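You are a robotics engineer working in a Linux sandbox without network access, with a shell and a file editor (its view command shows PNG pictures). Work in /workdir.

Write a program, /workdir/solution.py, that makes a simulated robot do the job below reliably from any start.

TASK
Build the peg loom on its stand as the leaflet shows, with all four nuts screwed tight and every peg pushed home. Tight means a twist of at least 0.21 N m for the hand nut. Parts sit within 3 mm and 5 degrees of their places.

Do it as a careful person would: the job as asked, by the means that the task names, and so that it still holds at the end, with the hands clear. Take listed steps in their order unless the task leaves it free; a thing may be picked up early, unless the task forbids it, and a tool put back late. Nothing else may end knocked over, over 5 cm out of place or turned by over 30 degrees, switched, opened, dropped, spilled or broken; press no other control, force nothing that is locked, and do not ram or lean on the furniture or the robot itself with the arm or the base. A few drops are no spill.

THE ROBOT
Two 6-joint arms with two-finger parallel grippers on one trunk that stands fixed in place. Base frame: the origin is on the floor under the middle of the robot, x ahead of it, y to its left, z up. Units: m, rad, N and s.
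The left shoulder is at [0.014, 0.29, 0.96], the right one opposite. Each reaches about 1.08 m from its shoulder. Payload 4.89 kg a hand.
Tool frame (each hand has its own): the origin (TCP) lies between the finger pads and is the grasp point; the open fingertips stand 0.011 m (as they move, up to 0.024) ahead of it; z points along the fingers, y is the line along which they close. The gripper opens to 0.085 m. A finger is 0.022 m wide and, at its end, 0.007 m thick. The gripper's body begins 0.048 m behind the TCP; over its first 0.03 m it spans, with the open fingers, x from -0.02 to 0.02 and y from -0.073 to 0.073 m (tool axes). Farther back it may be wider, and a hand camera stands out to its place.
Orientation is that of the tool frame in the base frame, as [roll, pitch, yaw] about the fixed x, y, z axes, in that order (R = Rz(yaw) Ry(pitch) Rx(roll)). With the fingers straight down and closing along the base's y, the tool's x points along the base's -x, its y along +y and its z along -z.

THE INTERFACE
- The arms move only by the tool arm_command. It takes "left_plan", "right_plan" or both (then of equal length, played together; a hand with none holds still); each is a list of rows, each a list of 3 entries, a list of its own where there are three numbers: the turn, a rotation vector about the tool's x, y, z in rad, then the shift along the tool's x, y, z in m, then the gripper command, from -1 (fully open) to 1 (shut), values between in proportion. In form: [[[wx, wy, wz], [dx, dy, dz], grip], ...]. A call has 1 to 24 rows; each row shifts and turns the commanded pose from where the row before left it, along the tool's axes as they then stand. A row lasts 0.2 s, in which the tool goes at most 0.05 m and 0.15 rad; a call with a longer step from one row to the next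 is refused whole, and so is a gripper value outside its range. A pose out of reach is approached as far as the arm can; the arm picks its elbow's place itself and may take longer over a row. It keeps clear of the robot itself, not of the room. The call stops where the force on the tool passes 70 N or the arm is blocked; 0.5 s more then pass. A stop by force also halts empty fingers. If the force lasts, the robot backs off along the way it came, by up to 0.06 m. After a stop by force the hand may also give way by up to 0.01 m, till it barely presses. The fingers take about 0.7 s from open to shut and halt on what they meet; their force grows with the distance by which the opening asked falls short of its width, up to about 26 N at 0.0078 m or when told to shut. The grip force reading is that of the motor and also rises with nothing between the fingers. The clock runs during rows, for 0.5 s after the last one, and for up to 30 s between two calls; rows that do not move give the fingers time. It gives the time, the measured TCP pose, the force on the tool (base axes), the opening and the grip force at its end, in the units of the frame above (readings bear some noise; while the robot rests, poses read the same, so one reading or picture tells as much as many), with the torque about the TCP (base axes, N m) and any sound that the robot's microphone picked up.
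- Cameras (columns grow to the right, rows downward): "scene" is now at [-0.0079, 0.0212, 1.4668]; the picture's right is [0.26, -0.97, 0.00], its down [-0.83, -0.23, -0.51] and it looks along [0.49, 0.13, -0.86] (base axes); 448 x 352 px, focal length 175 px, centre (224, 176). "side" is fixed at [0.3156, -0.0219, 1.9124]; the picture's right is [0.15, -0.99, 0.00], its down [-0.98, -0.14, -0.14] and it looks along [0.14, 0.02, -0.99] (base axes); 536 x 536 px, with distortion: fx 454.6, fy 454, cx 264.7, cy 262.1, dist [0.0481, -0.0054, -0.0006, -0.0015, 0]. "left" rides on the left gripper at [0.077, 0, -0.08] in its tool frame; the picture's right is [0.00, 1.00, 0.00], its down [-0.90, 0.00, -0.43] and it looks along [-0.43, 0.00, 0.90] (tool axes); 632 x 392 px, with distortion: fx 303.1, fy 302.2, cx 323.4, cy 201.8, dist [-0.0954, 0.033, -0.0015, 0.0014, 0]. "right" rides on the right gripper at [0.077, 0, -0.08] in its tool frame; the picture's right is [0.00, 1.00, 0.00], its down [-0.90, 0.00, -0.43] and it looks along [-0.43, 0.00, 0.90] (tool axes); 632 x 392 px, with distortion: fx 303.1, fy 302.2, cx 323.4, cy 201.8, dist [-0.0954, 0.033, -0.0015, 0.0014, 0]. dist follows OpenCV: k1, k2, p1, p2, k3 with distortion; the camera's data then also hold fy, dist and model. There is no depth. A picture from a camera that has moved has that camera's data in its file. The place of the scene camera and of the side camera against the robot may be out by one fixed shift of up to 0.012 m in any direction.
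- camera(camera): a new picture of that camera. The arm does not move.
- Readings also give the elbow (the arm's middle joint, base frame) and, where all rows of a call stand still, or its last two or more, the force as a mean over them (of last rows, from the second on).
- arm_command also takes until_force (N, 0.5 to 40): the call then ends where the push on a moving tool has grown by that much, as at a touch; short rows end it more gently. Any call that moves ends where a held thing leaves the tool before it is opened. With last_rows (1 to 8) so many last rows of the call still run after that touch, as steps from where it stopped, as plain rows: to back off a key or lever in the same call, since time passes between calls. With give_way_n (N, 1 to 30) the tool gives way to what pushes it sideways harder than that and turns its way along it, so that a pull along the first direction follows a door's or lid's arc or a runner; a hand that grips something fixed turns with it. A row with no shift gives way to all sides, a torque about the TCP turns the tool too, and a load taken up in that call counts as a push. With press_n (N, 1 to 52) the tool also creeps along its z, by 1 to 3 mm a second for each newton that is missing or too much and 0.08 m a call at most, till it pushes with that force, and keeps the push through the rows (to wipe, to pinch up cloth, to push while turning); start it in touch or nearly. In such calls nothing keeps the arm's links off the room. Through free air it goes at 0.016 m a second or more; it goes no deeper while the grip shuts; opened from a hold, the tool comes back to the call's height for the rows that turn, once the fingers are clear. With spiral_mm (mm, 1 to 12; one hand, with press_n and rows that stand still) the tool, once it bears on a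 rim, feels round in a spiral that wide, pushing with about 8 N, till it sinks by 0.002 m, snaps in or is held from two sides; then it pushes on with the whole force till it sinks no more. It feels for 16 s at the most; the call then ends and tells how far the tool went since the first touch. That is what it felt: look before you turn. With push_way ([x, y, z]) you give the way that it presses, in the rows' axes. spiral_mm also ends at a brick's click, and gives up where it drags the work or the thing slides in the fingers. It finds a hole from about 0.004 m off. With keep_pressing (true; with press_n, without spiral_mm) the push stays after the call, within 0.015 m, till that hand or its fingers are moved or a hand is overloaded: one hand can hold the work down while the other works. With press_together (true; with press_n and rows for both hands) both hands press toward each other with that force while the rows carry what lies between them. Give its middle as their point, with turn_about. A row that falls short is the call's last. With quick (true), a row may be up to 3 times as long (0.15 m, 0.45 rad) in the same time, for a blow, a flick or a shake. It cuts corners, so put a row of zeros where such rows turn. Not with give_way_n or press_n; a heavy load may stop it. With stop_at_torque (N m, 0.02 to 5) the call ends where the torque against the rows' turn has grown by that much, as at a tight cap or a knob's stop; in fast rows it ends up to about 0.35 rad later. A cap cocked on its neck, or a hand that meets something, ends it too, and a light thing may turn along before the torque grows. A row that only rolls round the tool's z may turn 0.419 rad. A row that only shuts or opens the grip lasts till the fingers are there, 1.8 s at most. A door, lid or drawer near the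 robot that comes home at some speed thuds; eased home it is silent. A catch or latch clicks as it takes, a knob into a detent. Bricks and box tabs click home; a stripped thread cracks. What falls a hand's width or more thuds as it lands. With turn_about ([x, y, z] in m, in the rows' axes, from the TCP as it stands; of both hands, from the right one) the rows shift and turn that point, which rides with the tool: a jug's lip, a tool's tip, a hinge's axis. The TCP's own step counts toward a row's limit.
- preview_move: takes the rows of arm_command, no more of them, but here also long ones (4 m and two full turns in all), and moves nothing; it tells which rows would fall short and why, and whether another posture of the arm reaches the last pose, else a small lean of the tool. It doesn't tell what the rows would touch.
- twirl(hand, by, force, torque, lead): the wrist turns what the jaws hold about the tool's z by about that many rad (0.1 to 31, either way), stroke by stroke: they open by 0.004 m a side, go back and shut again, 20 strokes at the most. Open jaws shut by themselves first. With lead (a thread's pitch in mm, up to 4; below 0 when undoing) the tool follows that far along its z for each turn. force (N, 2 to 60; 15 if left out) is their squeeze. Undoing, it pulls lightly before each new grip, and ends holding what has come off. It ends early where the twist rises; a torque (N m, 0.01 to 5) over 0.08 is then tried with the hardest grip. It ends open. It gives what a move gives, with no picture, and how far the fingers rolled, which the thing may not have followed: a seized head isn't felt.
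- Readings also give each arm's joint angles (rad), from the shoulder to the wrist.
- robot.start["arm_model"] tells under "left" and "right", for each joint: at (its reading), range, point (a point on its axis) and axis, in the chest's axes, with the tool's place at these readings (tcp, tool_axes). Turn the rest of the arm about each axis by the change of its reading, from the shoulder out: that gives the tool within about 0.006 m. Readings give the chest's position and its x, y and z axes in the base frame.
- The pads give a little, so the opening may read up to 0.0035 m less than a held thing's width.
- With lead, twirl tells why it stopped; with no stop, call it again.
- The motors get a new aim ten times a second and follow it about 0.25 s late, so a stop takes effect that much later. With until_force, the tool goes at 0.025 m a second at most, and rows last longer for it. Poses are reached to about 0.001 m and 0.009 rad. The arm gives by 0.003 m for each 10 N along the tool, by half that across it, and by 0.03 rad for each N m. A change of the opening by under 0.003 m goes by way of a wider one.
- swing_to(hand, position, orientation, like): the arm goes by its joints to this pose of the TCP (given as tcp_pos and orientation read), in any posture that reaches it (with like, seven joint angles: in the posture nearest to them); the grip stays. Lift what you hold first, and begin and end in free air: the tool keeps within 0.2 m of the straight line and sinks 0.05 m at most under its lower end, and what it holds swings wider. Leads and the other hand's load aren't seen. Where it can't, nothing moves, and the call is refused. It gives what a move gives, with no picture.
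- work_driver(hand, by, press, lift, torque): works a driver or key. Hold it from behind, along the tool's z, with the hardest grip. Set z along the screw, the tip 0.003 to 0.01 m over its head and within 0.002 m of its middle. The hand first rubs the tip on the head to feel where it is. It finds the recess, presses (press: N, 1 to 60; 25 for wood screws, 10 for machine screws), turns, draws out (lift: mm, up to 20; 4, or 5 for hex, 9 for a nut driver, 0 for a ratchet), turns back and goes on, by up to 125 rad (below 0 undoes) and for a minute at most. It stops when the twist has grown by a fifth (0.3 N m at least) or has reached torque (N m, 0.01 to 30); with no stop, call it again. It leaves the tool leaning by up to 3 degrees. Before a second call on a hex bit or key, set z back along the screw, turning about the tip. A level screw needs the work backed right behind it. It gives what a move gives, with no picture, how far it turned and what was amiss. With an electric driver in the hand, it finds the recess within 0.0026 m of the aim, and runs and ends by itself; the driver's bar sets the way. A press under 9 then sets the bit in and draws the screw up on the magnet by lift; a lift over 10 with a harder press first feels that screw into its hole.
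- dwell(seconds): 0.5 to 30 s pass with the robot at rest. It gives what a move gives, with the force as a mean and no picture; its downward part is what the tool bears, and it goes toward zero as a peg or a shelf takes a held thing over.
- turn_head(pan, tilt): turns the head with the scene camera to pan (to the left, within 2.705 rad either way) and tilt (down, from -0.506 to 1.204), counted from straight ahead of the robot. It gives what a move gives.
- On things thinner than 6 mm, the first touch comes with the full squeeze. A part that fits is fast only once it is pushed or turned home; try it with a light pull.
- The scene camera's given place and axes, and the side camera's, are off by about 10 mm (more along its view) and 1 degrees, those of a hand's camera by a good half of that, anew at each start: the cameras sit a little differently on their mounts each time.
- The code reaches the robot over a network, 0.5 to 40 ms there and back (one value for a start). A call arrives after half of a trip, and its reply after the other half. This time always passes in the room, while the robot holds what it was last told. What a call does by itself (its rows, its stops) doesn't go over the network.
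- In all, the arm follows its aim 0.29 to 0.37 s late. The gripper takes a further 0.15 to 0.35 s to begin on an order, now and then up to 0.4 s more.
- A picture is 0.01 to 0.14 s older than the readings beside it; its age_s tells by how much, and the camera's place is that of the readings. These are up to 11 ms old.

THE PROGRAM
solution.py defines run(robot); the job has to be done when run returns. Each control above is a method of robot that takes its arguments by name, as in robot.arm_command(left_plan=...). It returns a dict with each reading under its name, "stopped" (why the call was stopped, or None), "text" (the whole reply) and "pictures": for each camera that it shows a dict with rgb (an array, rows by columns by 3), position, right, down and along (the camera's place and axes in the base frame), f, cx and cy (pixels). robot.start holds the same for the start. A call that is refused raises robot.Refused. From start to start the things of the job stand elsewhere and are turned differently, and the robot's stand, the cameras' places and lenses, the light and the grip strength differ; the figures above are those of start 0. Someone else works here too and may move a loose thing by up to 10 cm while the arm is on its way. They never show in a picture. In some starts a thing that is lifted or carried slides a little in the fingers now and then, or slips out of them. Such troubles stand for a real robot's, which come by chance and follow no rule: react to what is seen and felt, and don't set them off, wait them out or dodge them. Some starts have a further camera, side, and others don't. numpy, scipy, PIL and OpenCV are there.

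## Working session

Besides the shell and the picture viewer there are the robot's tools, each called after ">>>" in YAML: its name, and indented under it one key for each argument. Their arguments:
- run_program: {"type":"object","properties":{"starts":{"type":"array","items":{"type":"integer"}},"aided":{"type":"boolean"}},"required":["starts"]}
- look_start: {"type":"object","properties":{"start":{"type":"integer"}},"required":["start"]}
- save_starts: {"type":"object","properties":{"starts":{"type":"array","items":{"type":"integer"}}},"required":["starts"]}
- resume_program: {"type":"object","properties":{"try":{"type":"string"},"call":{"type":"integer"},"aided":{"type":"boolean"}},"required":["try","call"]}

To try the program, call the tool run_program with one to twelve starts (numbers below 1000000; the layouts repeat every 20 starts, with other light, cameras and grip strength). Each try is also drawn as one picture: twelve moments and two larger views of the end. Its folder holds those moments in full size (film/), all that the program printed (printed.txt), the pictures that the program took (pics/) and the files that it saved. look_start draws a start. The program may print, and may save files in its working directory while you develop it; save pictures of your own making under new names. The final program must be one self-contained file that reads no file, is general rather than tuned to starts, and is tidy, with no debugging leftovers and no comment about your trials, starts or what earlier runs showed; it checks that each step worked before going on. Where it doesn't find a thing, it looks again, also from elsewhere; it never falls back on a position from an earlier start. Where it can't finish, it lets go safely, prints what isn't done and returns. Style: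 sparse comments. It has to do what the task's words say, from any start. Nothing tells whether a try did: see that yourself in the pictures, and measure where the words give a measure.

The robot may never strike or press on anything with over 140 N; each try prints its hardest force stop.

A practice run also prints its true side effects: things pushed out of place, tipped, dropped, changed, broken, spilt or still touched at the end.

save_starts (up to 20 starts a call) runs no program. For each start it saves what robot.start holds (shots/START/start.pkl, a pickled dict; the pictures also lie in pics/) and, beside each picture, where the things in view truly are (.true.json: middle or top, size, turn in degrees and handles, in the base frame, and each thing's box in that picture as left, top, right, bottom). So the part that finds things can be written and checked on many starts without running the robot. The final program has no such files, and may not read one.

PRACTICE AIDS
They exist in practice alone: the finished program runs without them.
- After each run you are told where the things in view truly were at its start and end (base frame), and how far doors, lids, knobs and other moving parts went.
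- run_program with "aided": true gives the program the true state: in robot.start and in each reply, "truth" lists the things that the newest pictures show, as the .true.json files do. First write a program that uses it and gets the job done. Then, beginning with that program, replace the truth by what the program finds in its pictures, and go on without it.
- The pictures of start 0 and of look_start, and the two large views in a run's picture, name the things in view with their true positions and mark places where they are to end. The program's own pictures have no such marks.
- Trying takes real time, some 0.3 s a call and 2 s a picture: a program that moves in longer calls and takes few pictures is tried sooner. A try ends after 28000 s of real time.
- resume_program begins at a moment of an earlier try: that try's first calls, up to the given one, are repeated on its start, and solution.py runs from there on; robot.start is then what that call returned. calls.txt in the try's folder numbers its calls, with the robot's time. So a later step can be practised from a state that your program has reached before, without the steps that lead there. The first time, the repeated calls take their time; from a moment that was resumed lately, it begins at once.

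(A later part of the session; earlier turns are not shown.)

```bash
cd /workdir; cat src/d_bench.py
```

```text
def gaps(T, boxes, cloud):
    """How far each point of the cloud is from the nearest of the boxes at pose T."""
    points = apply(inverse(T), cloud).astype(np.float32)
    middle, half = np.float32(boxes.mean(1)), np.float32(np.diff(boxes, axis=1)[:, 0] / 2)
    each = [np.abs(points[None, :, k] - middle[:, k, None]) - half[:, k, None] for k in range(3)]
    return np.maximum(np.maximum(each[0], each[1]), each[2]).min(0)


def lowest(T, boxes):
    return T[2, 3] + (boxes * T[2, :3]).min(1).sum(1).min()


class Bench:
    """What is known of the table and the things on it."""

    def __init__(self, views):
        centre = np.mean([view.onto(view.K[:2, 2], HIGH - 0.4) for view in views], axis=0)
        self.table = min(np.arange(HIGH - 0.6, HIGH - 0.25, 0.01), key=lambda z: self.discord(views, centre, z))
        self.stand, self.fixtures, self.loose, self.built = None, [], [], []
        self.clutter, self.border = np.zeros((0, 3)), None
        for shape, count, least in ((STAND, 1, 0.55), (BLOCK, 1, 0.55), (BAR, 2, 0.5), (RAIL, 2, 0.55)):
            for _, T in candidates(shape, shape.rests[0], views, self.things, self.table, centre, 0.58, least):
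                thing = Thing(shape, T)
                same = [other for other in self.things if other.shape is shape]
                if len(same) == count or any(norm(other.p - thing.p) < 0.025 for other in same):
                    continue
                if shape is STAND:
                    self.stand = thing
                else:
                    (self.loose if shape in KIT else self.fixtures).append(thing)
            if self.stand is None:
                raise Trouble('the stand is not in sight')
        self.find_leaflets(views)

    def find_leaflets(self, views):
        """Takes every pale upright sheet that faces the stand for a leaflet; the foot of a wall may count too."""
        self.fixtures, sheets = [thing for thing in self.fixtures if thing.shape is not LEAFLET], []
        for _, T in candidates(LEAFLET, np.eye(4), views, self.things, self.table, self.stand.p, 0.4, 0.5, 40):
            if apply(inverse(T), self.stand.p)[0] < -0.1 and all(norm(sheet.p - T[:3, 3]) > 0.15 for sheet in sheets):
                sheets.append(Thing(LEAFLET, T))
        self.fixtures += sheets[:4]

    @staticmethod
    def discord(views, centre, z):
        area = Map(views, centre, 0.45, 0.008, z)
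        mean, several = area.mean('table'), area.valid.sum(0) > 1
        return ((area.layers('table') - mean) ** 2 * area.valid).sum(0)[several].sum() / (mean * area.valid.sum(0))[several].sum()

    @property
    def things(self):
        return [self.stand] * (self.stand is not None) + self.fixtures + self.built + self.loose

    def others(self, *things):
        return [thing for thing in self.things if thing not in things]

    def cloud(self, *without):
        return np.concatenate([thing.cloud for thing in self.others(*without)])

    def missing(self, shape):
        return KIT[shape] - sum(thing.shape is shape for thing in self.built + self.loose)

    def calibrate(self, arm, views):
        landmarks = [thing for thing in self.things if thing.shape in (STAND, BLOCK, BAR, RAIL)]
        table, misfit = calibrate(arm, views, self.things, landmarks, self.table)
        for thing in self.others(*landmarks):
            thing.T = shifted(thing.T, (table - self.table) * Z)
        self.table = table
        return misfit

    def chart(self, views):
        """Notes the table's border and where things of no known shape stand on it."""
        area = Map(views, self.stand.p, 0.7, 0.006, self.table + 0.005, self.things, self.table)
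        bare = area.layers('table').max(0) > 0.5
        labels = ndimage.label(ndimage.binary_opening(bare, iterations=2) | ~area.seen & (ndimage.distance_transform_edt(~bare) < 6))[0]
        top = bare & (labels == np.bincount(labels[bare & (labels > 0)]).argmax())
        self.border = cv2.convexHull(area.points[top][:, :2].copy())
        inside = cv2.fillConvexPoly(np.zeros(bare.shape, np.uint8), cv2.convexHull(np.argwhere(top)[:, ::-1].astype(np.int32)), 1)
        strange = ndimage.binary_opening(ndimage.binary_erosion(inside, iterations=3) & area.seen & ~bare, np.ones((6, 6)))
        self.clutter = np.concatenate([area.points[::2, ::2][strange[::2, ::2]] + z * Z for z in (0.04, 0.11)])

    def measure_loom(self, views, reach=0.005):
        """Fits the stand with all that is built on it as one body."""
        solids = STAND.solids + [s.moved(t.seat) for t in self.built for s in t.shape.solids if t.shape is not NUT]
        others = self.others(self.stand, *(t for t in self.built if t.shape is not NUT))
        loom, fits = Shape('loom', 'warm', solids), []
        for shift in grid((0, 0.01, -0.01), (0, 0.01, -0.01), [0]):
            fits.append(Fit(Thing(loom, self.stand.T @ pose(shift)), views, others, FLAT, reach))
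            if fits[-1].weakest() > 0.4:
                break
        fit = max(fits, key=Fit.weakest)
        self.note('loom w%.2f' % fit.weakest(), fit, np.r_[(fit.p - self.stand.p)[:2], wrap(heading(fit.T[:3, 0]) - heading(self.stand.T[:3, 0]))])
        if fit.quality < 0.45 or fit.weakest() < 0.25:
            return False
        self.place_stand(fit.T)
        return True

    def place_stand(self, T):
        self.stand.T = T
        for thing in self.built:
            thing.T = T @ thing.seat

    def update(self, views, centre, radius):
        """Checks the things in view and searches for the parts that are not accounted for."""
        sight = lambda thing: sorted((v for v in views if v.shows(thing) > 0.6), key=lambda v: norm(v.p - thing.p))[:4]
        if sight(self.stand) and not self.measure_loom(sight(self.stand), reach=0.008):
            old, others = self.stand.T, self.others(self.stand, *self.built)
            for _, T in candidates(STAND, STAND.rests[0], views, others, self.table, self.stand.p, 0.15, 0.1, 4):
                self.place_stand(T if T[:3, 0] @ old[:3, 0] > 0 else spun(T, np.pi))
                if self.measure_loom(sight(self.stand) or views, reach=0.012):
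                    break
                self.place_stand(old)
        self.loose = [thing for thing in self.loose if not thing.astray]
        for thing in self.loose[:]:
            if sight(thing):
                fit = best_fit(thing, sight(thing), self.others(thing))
                if fit.good:
                    thing.T = fit.T
                elif fit.count > 20:
                    self.loose.remove(thing)
        for shape in KIT:
            if self.missing(shape) > 0:
                others = [thing for thing in self.things if thing.shape is not RACK or shape is not ROD]
                fits = find(shape, views, others, self.table, centre, radius, 2 * self.missing(shape) + 4)
                fits = [fit for fit in fits if self.open_to_parts(fit.p[None])[0] and not any(overlap(thing, fit) for thing in self.loose + self.built)]
                for fit in fits[:self.missing(shape)]:
                    self.loose.append(Thing(shape, fit.T))
                    self.clutter = self.clutter[cKDTree(self.loose[-1].cloud[:, :2]).query(self.clutter[:, :2])[0] > 0.02]
            rods = [thing for thing in self.loose if thing.shape is ROD and thing.p[2] > self.table + 0.012]
            if len(rods) == 2 and abs(rods[0].axis @ rods[1].axis) > 0.99 and norm(rods[0].p - rods[1].p) < 0.06:
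                rack = Thing(RACK, pose([*(rods[0].p + rods[1].p)[:2] / 2, self.table], rods[0].T[:3, :3]))
                self.fixtures = [thing for thing in self.fixtures if thing.shape is not RACK] + [rack]

    def open_to_parts(self, points, margin=0.015):
        """Which points are over the table and not under or behind a leaflet."""
        planes = ConvexHull(self.border[:, 0]).equations
        allowed = (points[:, :2] @ planes[:, :2].T + planes[:, 2]).max(1) < margin
        for sheet in (thing for thing in self.fixtures if thing.shape is LEAFLET):
            x, y, _ = apply(inverse(sheet.T), points).T
            allowed &= (x < -0.002) | (x > 0.4) | (np.abs(y) > 0.225)
        return allowed

    def find_astray(self, shape, views, centre):
        clutter = cKDTree(self.clutter[:, :2])
        allowed = lambda points: self.open_to_parts(points, -0.01) & (clutter.query(points[:, :2])[0] > 0.02)
        return find_astray(shape, views, self.things, self.table, centre, allowed)

    def fills(self, part, seat):
        target = Thing(part.shape, self.stand.T @ seat)
        error = (part.p - target.p) * ((0.6, 0.6, 0.2) if part.shape is NUT else 1)
        return norm(error) < 0.0025 and part.upright and abs(part.axis @ target.axis) > (0.98 if part.shape is NUT else 0.997)

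    def in_the_way(self, part):
        return part.astray or (np.abs(apply(inverse(self.stand.T), part.cloud)[:, :2]) < (0.098, 0.117)).all(1).any()

    def count_built(self, part, seat):
        self.loose.remove(part)
        self.built.append(part)
        part.seat, part.astray = seat, False

    def due(self):
        """The steps whose places are still empty."""
        return [(shape, seat) for shape, seat in STEPS if not any(t.shape is shape and np.allclose(t.seat[:2, 3], seat[:2, 3]) for t in self.built)]

    def spots(self, part, R, tilt=0 * X):
        """Free places for a part to lie in this orientation, turned any way about the vertical, as penalties and poses.

        With a tilt, each pose is the one from which the part falls into the place about its lowest edge."""
        corner, pitch, size = self.stand.p[:2] - 0.6, 0.005, 240
        index = lambda points: np.round((points[..., :2] - corner) / pitch).astype(np.int32).clip(0, size - 1)
        free = cv2.fillConvexPoly(np.zeros((size, size), np.uint8), index(self.border[:, 0])[:, ::-1].copy(), 1)
        free[tuple(index(np.r_[self.cloud(part), self.clutter]).T)] = 0
        room = cv2.distanceTransform(free, cv2.DIST_L2, 3) * pitch
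        cells, yaws = grid(*[np.arange(-0.4, 0.41, 0.025)] * 2) + self.stand.p[:2], [turn(a * Z) for a in np.arange(12) * np.pi / 6]
        body = part.shape.cloud[::len(part.shape.cloud) // 24] @ R.T
        clear = np.array([room[tuple(index(cells[:, None] + (body @ yaw.T)[:, :2]).T)].min(0) for yaw in yaws])
        penalties = 100 * np.maximum(0.07 - clear, 0) + 8 * norm(cells - part.p[:2], axis=1)
        order = np.argwhere(clear > 0.03)[np.argsort(penalties[clear > 0.03])]
        held = turn(tilt) @ R
        edge = part.shape.cloud[(part.shape.cloud @ held[2]).argmin()]
        resting = pose([*(R @ edge - held @ edge)[:2], -held[2] @ edge], held)
        return [(penalties[i, j], pose([*cells[j], self.table], yaws[i]) @ resting) for i, j in np.r_[order[:24], order[24:2500:25]]]
```

```bash
cd /workdir; sed -n 1,360p src/e_build.py
```

```text
class Builder:
    def __init__(self, robot):
        self.arms = [Arm(robot, side) for side in ('left', 'right')]
        self.faults, self.random = (Trouble, robot.Refused, ValueError, np.linalg.LinAlgError, cv2.error), np.random.default_rng(0)
        self.arm, self.bench, self.place, self.free = None, None, None, None
        self.failures, self.tight = 0, 0

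    # Moving

    def use(self, arm):
        if self.arm not in (None, arm):
            self.travel(self.arm.park)
        self.arm = arm

    def route(self, goal):
        """Poses through free air to a goal, as low as the things on the table allow, or None."""
        arm, q = self.arm, self.arm.solve(goal)
        if q is None:
            return None
        cloud = np.r_[self.bench.cloud(arm.load), self.bench.clutter] if self.bench else np.zeros((0, 3))
        hand = hand_boxes(max(arm.width, 0.0425 * (1 - arm.order)))
        bodies = [(np.eye(4), hand)] + ([(arm.hold, np.array([span(arm.load.shape.half)]))] if arm.load else [])
        table = self.bench.table if self.bench else 0

        def room(T):
            return np.min([np.r_[gaps(T @ at, boxes, cloud), lowest(T @ at, boxes) - table] for at, boxes in bodies], axis=0)

        need = np.minimum(np.minimum(room(arm.T), room(goal)), 0.02) - 0.003
        for z in [0, *np.arange(max(arm.p[2], goal[2, 3]), HIGH + 0.08, 0.02)]:
            up, over = (shifted(T, max(z - T[2, 3], 0) * Z) for T in (arm.T, goal))
            path = arm.line(arm.T, up) + arm.line(up, over, arm.twist_to(q)) + arm.line(over, goal)
            if all((room(T) >= need).all() for T in path) and all(arm.solve(T) is not None for T in path[::3]):
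                return path
        return None

    def travel(self, goal):
        path = self.route(goal)
        if path is None:
            raise Trouble(f'no free way for the {self.arm.side} arm')
        self.arm.follow(path)

    def ranked(self, arm, options, opening, part, hover):
        """Yields the hand poses that are free and within reach, the best first. Options are (penalty, pose)."""
        cloud, hand, rated = self.bench.cloud(part), hand_boxes(opening), []
        tree = cKDTree(cloud)
        for penalty, T in options:
            close = cloud[tree.query(T[:3, 3], 200)[1]]
            if T[2, 2] < -0.45 and lowest(T, hand) > self.bench.table + 0.001 and gaps(T, hand, close).min() > 0.001:
                near = cloud[norm(cloud - T[:3, 3], axis=1) < 0.33]
                room = min(gaps(U, hand, near).min(initial=1) for U in (T, backed(T, 0.02), backed(T, 0.05)))
                if room > 0.001:
                    wrist, penalty = arm.guess(T)[5], penalty + self.failures * self.random.random()
                    rated.append((penalty + 600 * max(0.008 - room, 0) + 0.3 * abs(wrist - arm.q[5]) + 3 * (abs(wrist) > 2.8), T))
        for _, T in sorted(rated, key=lambda item: item[0]):
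            if arm.reaches(backed(T, hover), T):
                yield T

    # Looking

    def overview(self, reach=0.0):
        views = []
        for arm, y in ((self.arms[1], -0.15), (self.arms[0], 0.1), (self.arms[0], 0.42)):
            self.use(arm)
            arm.set_opening(0.085)
            for x, pitch in ((0.48, 0.4), (0.62, -0.1)):
                self.travel(pose([x - reach, y * (1 + 4 * reach), HIGH], tool(0, pitch)))
                views.append(arm.look())
        return views

    def survey(self, target, count, vantages=VANTAGES):
        """Pictures of a place from several sides."""
        arm, views = self.arm, []
        arm.set_opening(0.085)
        ahead, hand = heading(self.bench.stand.p - arm.points[0]) / 2, hand_boxes(0.085)
        cloud = np.r_[self.bench.cloud(), self.bench.clutter]
        for yaw, pitch, aside, distance in vantages:
            R = tool(ahead + yaw, pitch)
            T = pose(target + R @ (aside * Y - CAMERA - distance * GAZE), R)
            path = gaps(T, hand, cloud).min() > 0.03 and arm.reaches(T) and self.route(T)
            if path:
                arm.follow(path)
                views.append(arm.look())
            if len(views) == count:
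                break
        return views

    def prepare(self):
        """Finds the things on the table and calibrates both hand cameras on them."""
        for arm in self.arms:
            arm.step(shifted(arm.T, (HIGH - arm.p[2]) * Z), 0.04)
        for arm in self.arms:
            self.use(arm)
        for reach in (0, 0.08, -0.05):
            try:
                self.bench = None
                views = self.overview(reach)
                self.bench = bench = Bench(views)
                for arm in self.arms:
                    self.use(arm)
                    side = [t.p for t in bench.others(bench.stand) if t.shape is not LEAFLET and (t.p - bench.stand.p) @ (-bench.stand.p[1], bench.stand.p[0], 0) * arm.points[0, 1] > 0]
                    aim = bench.stand.p + np.clip(np.mean(side or [bench.stand.p], axis=0) - bench.stand.p, -0.18, 0.18)
                    views += self.survey(aim * (0.92, 1, 1), 7)
                    if bench.calibrate(arm, [view for view in views if view.arm is arm]) > 0.6:
                        raise Trouble(f'the pictures of the {arm.side} camera do not agree')
                break
            except self.faults as trouble:
                print('looking again:', trouble)
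        else:
            raise Trouble('the workplace could not be made out')
        bench.find_leaflets(views)
        bench.chart(views)
        bench.update(views, bench.stand.p, 0.5)
        bench.chart(views)
        lines = sorted((0.082, -0.082), key=lambda x: -norm(apply(bench.stand.T, x * X)[:2]))
        if lines[0] < 0:
            bench.place_stand(spun(bench.stand.T, np.pi))

    def look_at(self, place, count, vantages=VANTAGES):
        self.use(min(self.arms, key=lambda arm: abs(arm.distance(place) - 0.5) + 0.15 * (arm is not self.arm)))
        return self.survey(np.array([*place[:2], self.bench.table]), count, vantages)

    def spot_astray(self, shape, views, place):
        """Looks for a part that lies on or against something, then again from close by; gives it and how sure that is."""
        views = views + self.look_at(place, 2, VANTAGES[3:])
        part, sure = self.bench.find_astray(shape, views, place)
        self.note('astray?', None, [sure / 1000, *(part.p if part else ())])
        if part:
            views += self.look_at(part.p, 3, CLOSE_VANTAGES)
            self.bench.update(views[::-1], part.p, 0.06)
        return self.bench.find_astray(shape, views, part.p) if part and self.bench.missing(shape) > 0 else (None, 0)

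    def search(self, shape):
        """Looks around the place of the last work, and farther out while no loose part of that shape is known."""
        bench, guesses = self.bench, [(None, 0.4)]
        sweep = [bench.stand.p + turn(a * Z) @ (0.24 * X) for a in (1.6, -1.6, 3.1, -0.7, 0.7, -2.4, 2.4)]
        for i, place in enumerate([self.place, bench.stand.p] + sweep):
            views = self.look_at(place, 3)
            if views:
                bench.update(views, place, 0.28)
            if views and bench.missing(shape) > 0:
                guesses.append(self.spot_astray(shape, views, place))
                self.note('astray', None, [guesses[-1][1] / 1000, *(guesses[-1][0].p if guesses[-1][0] else ())])
                if guesses[-1][1] > 0.7:
                    break
            if bench.missing(shape) <= 0 or i > 0 and any(part.shape is shape for part in bench.loose):
                return
        part = max(guesses, key=lambda guess: guess[1])[0]
        if part:
            bench.loose.append(part)
        else:
            self.failures += 3

    # Handling

    def pinches(self, part, yaws, pitches, offsets, tips, width):
        """Hand poses whose fingertips reach down to that height around points along the part, with penalties."""
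        pads, options = hand_boxes(width)[:2], []
        for yaw, pitch, offset in itertools.product(yaws, pitches, offsets):
            T = pose(part.p + offset, tool(yaw, pitch)) @ pose((0.011 * np.sin(pitch), 0, 0.003 - pads[0, 1, 2]))
            height = max(tips + offset[2], self.bench.table + 0.002)
            options.append((8 * abs(pitch) + 100 * norm(offset), shifted(T, (height - lowest(T, pads)) * Z)))
        return options

    def grasps(self, part, overturn):
        """The hand poses that pinch a part squarely, to carry or to overturn it, and the width that they meet."""
        shape, standing = part.shape, abs(part.axis[2]) > 0.7
        yaws = np.arange(24) * np.pi / 12 if standing else heading(part.axis) + np.array([0, np.pi])
        if standing and shape is NUT:
            yaws = heading(part.T[:3, 0]) + (np.arange(12) + 0.5) * FACET
        width = 2 * (shape.half[np.abs(part.T[2, 1:3]).argmin() + 1] if shape.long else shape.half[0])
        offsets = (0, 0.02, -0.02, 0.04, -0.04) if shape.long else (0,) if standing else (0.009,) if shape is PEG else (0.003,)
        pitches = (0,) if standing else (0, 0.25, -0.25, 0.5, -0.5)
        depth = 0.0005 if shape is PEG and standing else 0.008 if shape is ROD or shape is NUT and not part.upright else 0.0045
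        if overturn and not shape.long:
            pitches = (0.96, 0.8, -0.6, -0.8) + (0.5, -0.35) * (shape is NUT and not standing)
        elif overturn and part.inverted:
            offsets, pitches, depth = span(shape.half[0] - 0.02), (0.96,), 0.007
        elif overturn:
            depth = 0.0075 - shape.half[1]
        return self.pinches(part, yaws, pitches, np.outer(offsets, part.axis), part.p[2] - depth, width), width

    def overturns(self, part, grasp):
        """Places for a part that is not upright, turned towards upright as far as the hand can take it."""
        axis = swing(grasp[:3, 2], -Z) if part.inverted else swing(part.T[:3, 2], Z)
        if part.shape.long:
            angle, short = (np.pi, 1.13) if part.inverted else (np.pi / 2, 0.8)
        else:
            angle, short = np.pi / 2, 0.4 * (part.shape is NUT and not part.inverted)
        return self.bench.spots(part, turn(angle * axis / norm(axis)) @ part.T[:3, :3], -short * axis / norm(axis))

    @staticmethod
    def alike(shape, target):
        return [(0, spun(target, angle)) for angle in ((0, np.pi) if shape.long else np.arange(24) * np.pi / 12)]

    @staticmethod
    def places(targets, hold):
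        return [(penalty, T @ inverse(hold)) for penalty, T in targets]

    def by_reach(self, *places):
        return sorted(self.arms, key=lambda arm: sum(abs(arm.distance(p) - 0.52) for p in places) + 0.15 * (arm is not self.arm))

    def plan(self, part, targets):
        """An arm and a grasp with which the part can be brought to one of the targets or, without any, be overturned."""
        options, width = self.grasps(part, not targets)
        for slack, arm in itertools.product((0.014, 0.008), self.by_reach(part.p, *(T[:3, 3] for _, T in targets[:1]))):
            for grasp in itertools.islice(self.ranked(arm, options, width + slack, part, 0.08), 12 if targets else 30):
                places = self.places(targets or self.overturns(part, grasp), inverse(grasp) @ part.T)
                if next(self.ranked(arm, places, width + 0.012, part, 0.06), None) is not None:
                    return arm, inverse(part.T) @ grasp, width, slack
        return None

    def inspect(self, part, grasp):
        """Fits a part from above the hand pose that grasps it."""
        arm = self.arm
        wide = part.shape.long and self.route(grasp @ pose((0.03, 0, -0.15)))
        if wide:
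            arm.follow(wide)
        else:
            self.travel(backed(grasp, 0.08))
        view = arm.look()
        return best_fit(part, [view], self.bench.others(part), FLAT, 0.008), view

    def pinch(self, part, grasp, width, leeway):
        """Goes down to a grasp, unless it is held up by more than the leeway, and shuts the fingers."""
        arm, way = self.arm, grasp[:3, 2]
        above = backed(grasp, (part.cloud[:, 2].max() + 0.005 + leeway - lowest(grasp, hand_boxes(width)[:2])) / -way[2])
        self.travel(above)
        arm.settle(above, 0.001)
        self.free = arm.force
        left = arm.advance(grasp, way, 5)
        if left > leeway:
            raise Trouble(f'the fingers met something beside the {part.shape.name}')
        arm.settle(backed(grasp, (left + 0.002) * bool(arm.stopped and left > 0.0015)), 0.0007, 3)
        arm.grip(0)
        arm.grip_width = arm.width

    def take(self, part, arm, grasp, width, slack):
        self.use(arm)
        arm.set_opening(width + slack)
        planned, self.place = part.T @ grasp, part.p
        fit, _ = self.inspect(part, planned)
        if not fit.good:
            raise Trouble(f'the {part.shape.name} is not where it was')
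        if abs(part.axis[2]) > 0.7:
            facet = wrap(heading(fit.T[:3, 0]) - heading(part.T[:3, 0]), FACET) * (part.shape is NUT)
            grasp = spun(shifted(planned, fit.p - part.p), facet)
        elif fit.T[:3, 2] @ part.T[:3, 2] > 0:
            grasp = fit.T @ grasp
        else:
            part.T = fit.T
            raise Trouble(f'the {part.shape.name} lies the other way round')
        part.T = fit.T
        self.pinch(part, grasp, width, 0.0015)
        self.note('width', None, [arm.width])
        if not -0.0055 < arm.width - width < 0.003:
            raise Trouble(f'the {part.shape.name} was not caught squarely')
        # The pads centre the part and square it up, so only its pitch and its place along them are as seen.
        seen, meant = inverse(arm.T) @ part.T, inverse(grasp) @ part.T
        pitch = rotvec(seen[:3, :3] @ meant[:3, :3].T)[1]
        arm.load, arm.hold = part, pose(seen[:3, 3] * (1, 0, 1), turn(pitch * Y) @ meant[:3, :3])

    def lift(self):
        """Raises the held part straight up until it is clear of all that is next to it."""
        arm = self.arm
        cloud, body = self.bench.cloud(arm.load), arm.load.cloud
        near = cloud[cKDTree(body[:, :2]).query(cloud[:, :2])[0] < 0.012, 2]
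        arm.step(shifted(arm.T, np.clip(near.max(initial=0) + 0.02 - body[:, 2].min(), 0.035, 0.08) * Z))

    def release(self):
        arm = self.arm
        arm.load = None
        arm.grip(arm.width + 0.012)
        arm.step(backed(arm.T, 0.045), 0.012)

    def set_down(self, targets):
        """Lowers the held part to one of the targets until it touches the table."""
        arm, part = self.arm, self.arm.load
        hand, places = hand_boxes(arm.width + 0.012), self.places(targets, arm.hold)
        lifts = [max(self.bench.table + 0.0015 - lowest(T, hand), 0) for _, T in places]
        places = [(penalty + 300 * lift, shifted(T, lift * Z)) for (penalty, T), lift in zip(places, lifts)]
        goal = next(self.ranked(arm, places, arm.width + 0.012, part, 0.06), None)
        if goal is None:
            raise Trouble(f'no free place for the {part.shape.name}')
        self.travel(shifted(goal, 0.04 * Z))
        arm.settle(shifted(goal, (0.03 if part.astray else 0.012) * Z), 0.002)
        free = arm.force
        arm.advance(shifted(goal, -0.003 * Z), -Z, 3, 0.002)
        arm.relax(free)
        arm.hold = inverse(arm.T) @ shifted(part.T, (self.bench.table - part.cloud[:, 2].min()) * Z)
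        part.T, self.place = arm.T @ arm.hold, part.p

    def put_aside(self):
        """Lays the held part on the open table, the way up that it is nearest to."""
        part = self.arm.load
        up = min((rest[2, :3] for rest in part.shape.rests), key=lambda side: -side @ part.T[2, :3])
        level = turn(swing(part.axis, part.axis * (1, 1, 0) if abs(part.axis[2]) < 0.7 else np.sign(part.axis[2]) * Z)) @ part.T[:3, :3]
        if part.shape is not ROD and up @ level[2] > 0.95:
            level = turn(swing(level @ up, Z)) @ level
        self.set_down(self.bench.spots(part, level))
        self.release()

    def relay(self, part, targets):
        """Moves a part to a free place from which it can be taken further; False if there is no such way."""
        spots = self.bench.spots(part, part.T[:3, :3])
        for spot in spots[1::3] if spots and self.plan(part, spots) else []:
            way = self.plan(Thing(part.shape, spot[1]), targets) and self.plan(part, [spot])
            if way:
                self.take(part, *way)
                self.lift()
                self.set_down([spot])
                self.release()
                return True
        return False

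    def unfold(self):
        """Lowers a beam that leans on its far end until it lies; meanwhile it pivots between the pads."""
        arm, part = self.arm, self.arm.load
        foot = part.cloud[part.cloud[:, 2] < part.cloud[:, 2].min() + 0.002].mean(0)
        fall, lean, spoke = swing(part.T[:3, 2], Z), swing(arm.R[:, 2], -Z), apply(arm.T, 0.015 * Z) - foot
        path = [pose(foot + 0.99 * turn(t * fall) @ spoke, turn(min(1.3 * t, 1) * lean) @ arm.R) for t in np.arange(1, 20) * 0.05]
        arm.load, self.place = None, foot + turn(fall) @ spoke / 2
        arm.follow([backed(T, 0.015) for T in path])

    def overturn(self, part, way):
        """Turns a part towards upright and looks how it came to rest."""
        inverted = part.inverted
        self.take(part, *way)
        targets = self.overturns(part, self.arm.T)
        self.lift()
        self.set_down(targets)
        part.astray = True
        if inverted and part.shape.long:
            self.unfold()
        self.release()
        self.search(part.shape)

    def tell_top(self, part):
        """Looks at the faces of a beam that lies on its side, to tell which is its top."""
        yaw = heading(part.T[:3, 2]) - heading(self.bench.stand.p - self.by_reach(part.p)[0].points[0]) / 2
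        views = self.look_at(part.p, 2, [(yaw + side, pitch, 0, 0.24) for pitch in (-0.4, -0.2) for side in (0, np.pi)])
        if views:
            fits = [Fit(Thing(part.shape, spun(part.T, a)), views, self.bench.others(part)) for a in (0, np.pi)]
            self.note('top', fits[0], [fits[0].score / 1000, fits[1].score / 1000, fits[1].marks / 1000])
            part.T = max(fits, key=lambda fit: fit.score).T

    def rough_options(self, part, yaw, tips, width):
        """Pinches at many slants and a little off the part's middle."""
        along = part.axis if part.shape.long else turn(yaw * Z) @ X
        offsets = np.outer(np.arange(-3, 4) * (0.02 if part.shape.long else 0.0035), along)
        return self.pinches(part, (yaw, yaw + np.pi), np.arange(-6, 8) * 0.13, offsets, tips, width)

    def rough_grasps(self, part):
        """Yields arms, hand poses, widths and openings that get some hold on a part which lies awkwardly."""
        own, frame = heading(part.axis), heading(self.bench.stand.T[:3, 0])
        yaws = [own, own + np.pi / 2, frame, frame + np.pi / 2, own + 0.35, own - 0.35, own + 0.8, own - 0.8]
        for yaw in yaws[:1 if part.shape.long else None]:
            width = np.ptp(part.cloud @ tool(yaw)[:, 1])
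            options = self.rough_options(part, yaw, part.p[2] - 0.004, width)
```

```bash
cd /workdir; sed -n 361,720p src/e_build.py
```

```text
            for slack, arm in itertools.product((0.018, 0.008), self.by_reach(part.p)):
                for grasp in self.ranked(arm, options, width + slack, part, 0.08):
                    yield arm, grasp, width, width + slack

    def nudges(self, part):
        """Yields arms, poses of the shut hand on top of a part, and shifts that drag it into the open."""
        frame, cloud = self.bench.stand.T[:3, :3], self.bench.cloud(part)
        tree = cKDTree(cloud[cloud[:, 2] > part.cloud[:, 2].min() + 0.003, :2])
        room = lambda shift: tree.query(part.cloud[:, :2] + shift[:2])[0].clip(0, 0.02).mean() + 0.001 * self.failures * self.random.random()
        for shift in sorted((frame @ turn(a * Z) @ (0.03 * X) for a in np.arange(8) * np.pi / 4), key=room)[:2:-1]:
            for arm, axis in itertools.product(self.by_reach(part.p), frame.T[:2]):
                options = self.rough_options(part, heading(axis), part.cloud[:, 2].max(), 0.0)
                for T in itertools.islice(self.ranked(arm, options, 0.0, part, 0.08), 30):
                    if next(self.ranked(arm, [(0, shifted(T, shift))], 0.0, part, 0.08), None) is not None:
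                        yield arm, T, shift

    def nudge(self, part):
        """Drags a part that the fingers can not get around a little way with their tips."""
        arm, T, shift = next(self.nudges(part), (None,) * 3)
        if arm is None:
            raise Trouble(f'the fingers can not get at the {part.shape.name}')
        self.use(arm)
        arm.set_opening(0)
        self.travel(backed(T, 0.08))
        arm.settle(backed(T, 0.012), 0.001)
        arm.advance(shifted(T, -0.005 * Z), T[:3, 2], 1.5, 0.002)
        arm.step(shifted(arm.T, shift), 0.003, until_force=5)
        arm.step(backed(arm.T, 0.08), 0.01)

    def extract(self, part, arm, grasp, width, opening):
        """Gets hold of a part that lies awkwardly and takes it to the open table."""
        self.use(arm)
        arm.set_opening(opening)
        self.travel(backed(grasp, 0.08))
        self.pinch(part, grasp, width, 0.008)
        self.note('rough width', None, [arm.width, width])
        if not part.shape.half.min() < arm.width < width + 0.008:
            raise Trouble(f'the fingers missed the {part.shape.name}')
        hold = inverse(arm.T) @ part.T
        arm.load, arm.hold, arm.grip_width = part, pose(hold[:3, 3] * (1, 0, 1), hold[:3, :3]), 0.0
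        if not arm.step(backed(arm.T, 0.04 if part.shape.long else 0.08), 0.01, until_force=10):
            arm.load = None
            raise Trouble(f'the {part.shape.name} is stuck')
        self.lift()
        self.put_aside()

    def rescue(self, part):
        """Brings a part that lies awkwardly into the open and looks how it came to rest."""
        way = next(self.rough_grasps(part), None)
        self.place, part.astray = part.p, True
        if way:
            self.extract(part, *way)
        else:
            self.failures += 1
            self.nudge(part)
        self.search(part.shape)

    # Assembling

    def check_hold(self, view):
        """Takes a slide of the part between the pads into account."""
        arm = self.arm
        freedoms = np.array([[*Z, 0, 0, 0], [*arm.R[:, 0], 0, 0, 0], [0, 0, 0, *arm.R[:, 1]]])[:3 if arm.load.shape in (RAIL, BAR) else 1]
        fits = [best_fit(Thing(arm.load.shape, shifted(arm.load.T, -drop * Z)), [view], [], freedoms, 0.003) for drop in (0, 0.004, 0.008)]
        fit = max(fits, key=lambda f: f.score + 0.05 * (f is fits[0]))
        self.note('hold', fit, np.r_[arm.R.T @ (fit.p - arm.load.p), rotvec(fit.T[:3, :3] @ arm.load.T[:3, :3].T) @ arm.R[:, 1]])
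        if fit.good:
            arm.load.T, arm.hold = fit.T, inverse(arm.T) @ pose(fit.p, fit.T[:3, :3] if arm.load.shape.long else arm.load.T[:3, :3])

    def guided(self, shape, target, view):
        """Corrects a target by the very studs or holes that the part is to meet."""
        bench = self.bench
        if shape is NUT:
            guide = Thing(STUD, pose([*target[:2, 3], bench.table]))
            fit = Fit(guide, [view], [self.arm.load], FLAT[:2], 0.003)
        elif shape in (BAR, PEG):
            guide = bench.stand if shape is BAR else min((t for t in bench.built if t.shape is BAR), key=lambda t: norm(t.p - target[:3, 3]))
            fit = Fit(guide, [view], bench.others(guide, bench.stand), FLAT, 0.002)
        else:
            return target
        closer = fit.T @ inverse(guide.T) @ target
        self.note('guide', fit, np.r_[closer[:2, 3] - target[:2, 3], rotvec(closer[:3, :3] @ target[:3, :3].T)[2]])
        return closer if fit.quality > 0.45 and norm(closer[:3, 3] - target[:3, 3]) < (0.002 if shape is BAR else 0.005) else target

    def aim(self, seat):
        """Measures the loom and the held part from above; gives the hand pose that seats the part."""
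        arm, bench, part = self.arm, self.bench, self.arm.load
        options = self.places(self.alike(part.shape, bench.stand.T @ seat), arm.hold)
        if part.shape is NUT:
            options = [(abs(arm.guess(T)[5] + 2.4), T) for _, T in options]
        goal = next(self.ranked(arm, options, arm.width + 0.012, part, 0.06), None)
        if goal is None:
            raise Trouble(f'the place of the {part.shape.name} is out of reach')
        seat = inverse(bench.stand.T) @ goal @ arm.hold
        hover = shifted(goal, (ENTRY[part.shape] + 0.045) * Z)
        aside = shifted(hover, bench.stand.T[:3, :3] @ (seat[:3, 3] * (0, -1, 0)) if part.shape is RAIL else 0.03 * goal[:3, 0])
        self.travel(aside if part.shape.long and arm.solve(aside) is not None else hover)
        view = arm.look()
        self.check_hold(view)
        if not bench.measure_loom([view]):
            raise Trouble('the stand is not where it was')
        return self.guided(part.shape, bench.stand.T @ seat, view) @ inverse(arm.hold)

    def note(self, *args):
        pass

    def lower(self, goal):
        """Brings the held part down towards its seat until it bears on something; gives the seat's height."""
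        arm, part = self.arm, self.arm.load
        self.travel(shifted(goal, (ENTRY[part.shape] + 0.012) * Z))
        arm.settle(shifted(goal, (ENTRY[part.shape] + 0.003) * Z), 0.00045)
        self.note('above', None, np.r_[(arm.p - goal[:3, 3])[:2], rotvec(arm.R @ goal[:3, :3].T)])
        self.free = arm.force
        arm.press(PUSH[part.shape])
        self.note('insert', None, np.r_[(arm.p - goal[:3, 3])[:2], part.p[2] - (goal @ arm.hold)[2, 3], (arm.force - self.free) / 1000])
        return (goal @ arm.hold)[2, 3]

    def insert(self, seat):
        """Pushes the held part onto its studs or into its notches or hole; gives its seat, or None if it stays above."""
        arm, part = self.arm, self.arm.load
        goal = self.aim(seat)
        level, force, home = self.lower(goal), PUSH[part.shape], HOME[part.shape]
        if part.p[2] - level > home:
            self.check_hold(arm.look())
        if part.p[2] - level > ENTRY[part.shape] - 0.003:
            arm.press(force, 4, spiral_mm=3)
            self.note('spiral', None, np.r_[(arm.p - goal[:3, 3])[:2], part.p[2] - level, (arm.force - self.free) / 1000])
        if part.p[2] - level > home or part.shape is PEG:
            arm.press(1.6 * force, 5)
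            self.note('harder', None, np.r_[(arm.p - goal[:3, 3])[:2], part.p[2] - level, (arm.force - self.free) / 1000])
        done = part.p[2] - level < home
        arm.relax(self.free)
        return seat if done else None

    def start_nut(self, seat):
        """Gives the held nut its first turn on a stud; gives where it then sits, or None if it has not caught."""
        arm, nut = self.arm, self.arm.load
        goal = self.aim(seat)
        level = self.lower(goal)
        start, caught = arm.q[5], max(level + HOME[NUT], nut.p[2] - 0.0005)
        arm.roll(self.wrist_range(nut)[1] - start, press_n=PUSH[NUT])
        self.note('first turn', None, np.r_[(arm.p - goal[:3, 3])[:2], nut.p[2] - level, (arm.q[5] - start) / 1000, (arm.force - self.free) / 1000])
        if nut.p[2] > caught:
            arm.roll(start - arm.q[5])
            return None
        arm.relax(self.free)
        return shifted(seat, (THREAD - PITCH * (arm.q[5] - start) / (2 * np.pi)) * Z)

    def wrist_range(self, nut):
        """The wrist angles between which the hand can turn about the vertical where it is."""
        arm = self.arm
        cloud, hand = self.bench.cloud(nut), hand_boxes(arm.width + 0.012)
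        ends = [arm.q[5], arm.q[5]]
        for i, step in enumerate((-0.1, 0.1)):
            while abs(ends[i] + step) < 2.85 and gaps(spun(arm.T, arm.q[5] - ends[i] - step), hand, cloud).min() > 0.003:
                ends[i] += step
        return ends

    def regrip(self, goal, wrist):
        """Opens the fingers, turns them back by whole facets of the nut towards that wrist angle and shuts them again."""
        arm = self.arm
        arm.relax(self.free)
        arm.grip(arm.grip_width + 0.012)
        arm.roll(-FACET * int((arm.q[5] - wrist) / FACET))
        arm.settle(pose(goal, turn(swing(arm.R[:, 2], -Z)) @ arm.R), 0.0007, 3)
        arm.grip(0)

    def snug(self, end):
        """Turns a nut on in small steps until it is tight or the twist has long stopped growing; gives the twist it bore."""
        arm, twists, borne = self.arm, [0.0] * 2, []
        while len(borne) < 26 and arm.q[5] < end and max(borne, default=0) < TWIST_AIM and max(borne[:-9], default=0) < 0.17:
            # Pressing on the nut keeps the stand from turning along.
            arm.roll(6 * WRIST_STEP, press_n=min(7 + self.failures, 10))
            twists.append(arm.torque[2])
            borne.append(np.mean(twists[-3:]))
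        self.note('snug', None, np.r_[twists[2:]] / 10)
        return max(borne, default=0)

    def tighten(self, nut):
        """Runs a nut down its stud stroke by stroke and turns it tight."""
        way = self.plan(nut, self.alike(NUT, nut.T))
        if way is None:
            raise Trouble('the nut is out of reach')
        self.take(nut, *way)
        arm, (low, high) = self.arm, self.wrist_range(nut)
        arm.load, seated = None, arm.p - (nut.seat[2, 3] - NUT_SEAT) * Z
        left, twist = 2 * np.pi * (nut.seat[2, 3] - NUT_SEAT) / PITCH - 0.8, 0.0
        for _ in range(20):
            if high - arm.q[5] < (0.3 if left > 0.1 else 1.4):
                self.regrip(seated + (nut.seat[2, 3] - NUT_SEAT) * Z, low)
            start = arm.q[5]
            if left > 0.1:
                free = arm.roll(min(left, high - start), lead=PITCH, stop_at_torque=0.15)
                left = (left - (arm.q[5] - start)) * free
            else:
                twist, left = self.snug(high), 3.0
            nut.seat = shifted(nut.seat, -min(PITCH * (arm.q[5] - start) / (2 * np.pi), nut.seat[2, 3] - NUT_SEAT) * Z)
            self.note('stroke %d' % bool(arm.stopped), None, np.r_[arm.p - seated, nut.seat[2, 3] - NUT_SEAT, arm.width, np.r_[arm.q[5] - start, arm.torque[2]] / 1000])
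            if twist > 0.15 or norm((arm.p - seated)[:2]) > 0.005:
                break
        arm.relax(self.free)
        self.release()
        if twist < TWIST_LEAST:
            raise Trouble('the nut does not get tight')
        nut.seat = pose([*nut.seat[:2, 3], NUT_SEAT])
        self.confirm(nut, nut.seat)
        self.tight += 1
        return True

    def confirm(self, part, seat):
        """Looks whether the part just let go of sits in its place."""
        bench = self.bench
        level = turn(swing(part.axis, part.axis * (1, 1, 0)) if part.shape is ROD else swing(part.T[:3, 2] * np.sign(part.T[2, 2]), Z))
        part.T = pose([*part.p[:2], bench.table + seat[2, 3]], level @ part.T[:3, :3])
        fit, view = self.inspect(part, backed(self.arm.T, -0.045))
        bench.measure_loom([view], 0.008)
        part.T = fit.T
        self.note('seated', fit, fit.p - (bench.stand.T @ seat)[:3, 3])
        if not fit.good or not bench.fills(part, seat):
            raise Trouble(f'the {part.shape.name} is not in its place')

    def fetch(self, shape, target):
        """Takes a part that can go straight to the target, or else gets one ready and gives None."""
        parts = sorted((t for t in self.bench.loose if t.shape is shape), key=lambda t: (not t.upright, norm(t.p - target[:3, 3])))
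        if not parts:
            raise Trouble(f'no loose {shape.name} is in sight')
        targets = {True: self.alike(shape, target), False: []}
        for part in parts:
            if shape is BAR and not (part.upright or part.inverted):
                self.tell_top(part)
            way = self.plan(part, targets[part.upright])
            if way and part.upright:
                self.take(part, *way)
                return part
            if way:
                self.overturn(part, way)
                return None
        if not any(self.relay(part, targets[part.upright]) for part in parts):
            self.rescue(parts[0])
        return None

    def install(self, shape, seat):
        """Brings a part to its seat; False if something else had to be seen to first."""
        bench = self.bench
        for part in bench.loose:
            if part.shape is shape and bench.fills(part, seat):
                bench.count_built(part, pose([*seat[:2, 3], max(part.p[2] - bench.table, seat[2, 3]) if shape is NUT else seat[2, 3]], seat[:3, :3]))
                return True
            if bench.in_the_way(part):
                self.rescue(part)
                return False
        part = self.fetch(shape, bench.stand.T @ seat)
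        if part is None:
            return False
        for _ in range(2):
            self.lift()
            reached = self.start_nut(seat) if shape is NUT else self.insert(seat)
            if reached is not None:
                break
        else:
            raise Trouble(f'the {shape.name} does not go in')
        self.place = part.p
        self.release()
        self.confirm(part, reached)
        bench.count_built(part, reached)
        return True

    def free_hand(self):
        arm = self.arm
        if arm.holding:
            self.lift()
            self.put_aside()
        else:
            if arm.load and arm.load in self.bench.loose:
                self.bench.loose.remove(arm.load)
                self.place = arm.p
            self.release()

    def persist(self, shape, action, *arguments):
        """Repeats an action until it has worked; after trouble the hand is freed and the table is looked over."""
        self.failures, troubled = 0, False
        for _ in range(24):
            try:
                if troubled:
                    self.free_hand()
                    self.search(shape)
                    troubled = False
                if action(*arguments):
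                    return
            except self.faults as trouble:
                print('trying again:', trouble)
                self.failures, troubled = self.failures + 1, True
            if self.failures > 10:
                break
        raise Trouble(f'gave up on a {shape.name}')

    def audit(self):
        """Looks over the whole loom; a rod or peg that has left its place becomes due again."""
        bench = self.bench
        doubtful = [part for part in bench.built if part.shape in (ROD, PEG)]
        for vantages in (VANTAGES, VANTAGES[3:]):
            views = self.look_at(bench.stand.p, 3, vantages)
            if not views or not bench.measure_loom(views):
                raise Trouble('the loom is not where it was')
            fits = [Fit(part, views, bench.others(part, bench.stand), UPRIGHT, 0.003) for part in doubtful]
            self.note('audit', None, np.r_[[fit.quality for fit in fits]] / 10)
            doubtful = [part for part, fit in zip(doubtful, fits) if not fit.good or norm(fit.p - part.p) > 0.0028]
            if not doubtful:
                break
        bench.built, self.place = [part for part in bench.built if part not in doubtful], bench.stand.p
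        return True

    def build(self):
        self.prepare()
        self.place = self.bench.stand.p
        for _ in range(3):
            for shape, seat in self.bench.due():
                self.persist(shape, self.install, shape, seat)
                if shape is NUT:
                    self.persist(shape, self.tighten, self.bench.built[-1])
            self.persist(PEG, self.audit)
            if not self.bench.due():
                break

    def withdraw(self):
        """Puts down what the hand may still hold and takes it away from the work."""
        for step in (self.free_hand, self.release) * bool(self.arm.load) + (lambda: self.travel(self.arm.park),):
            try:
                step()
            except self.faults as trouble:
                print('while withdrawing:', trouble)

    def work(self):
        try:
            self.build()
        except self.faults as trouble:
            print('stopped:', trouble)
        self.withdraw()
        due = [shape for shape, _ in (self.bench.due() if self.bench else STEPS)]
        undone = [f'{due.count(shape)} x {shape.name} not in place' for shape in KIT if shape in due]
        undone += [f'{KIT[NUT] - self.tight} x nut not tight'] * (self.tight < KIT[NUT])
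        print('not done: ' + ', '.join(undone) if undone else 'the loom is built')


def run(robot):
    Builder(robot).work()
```

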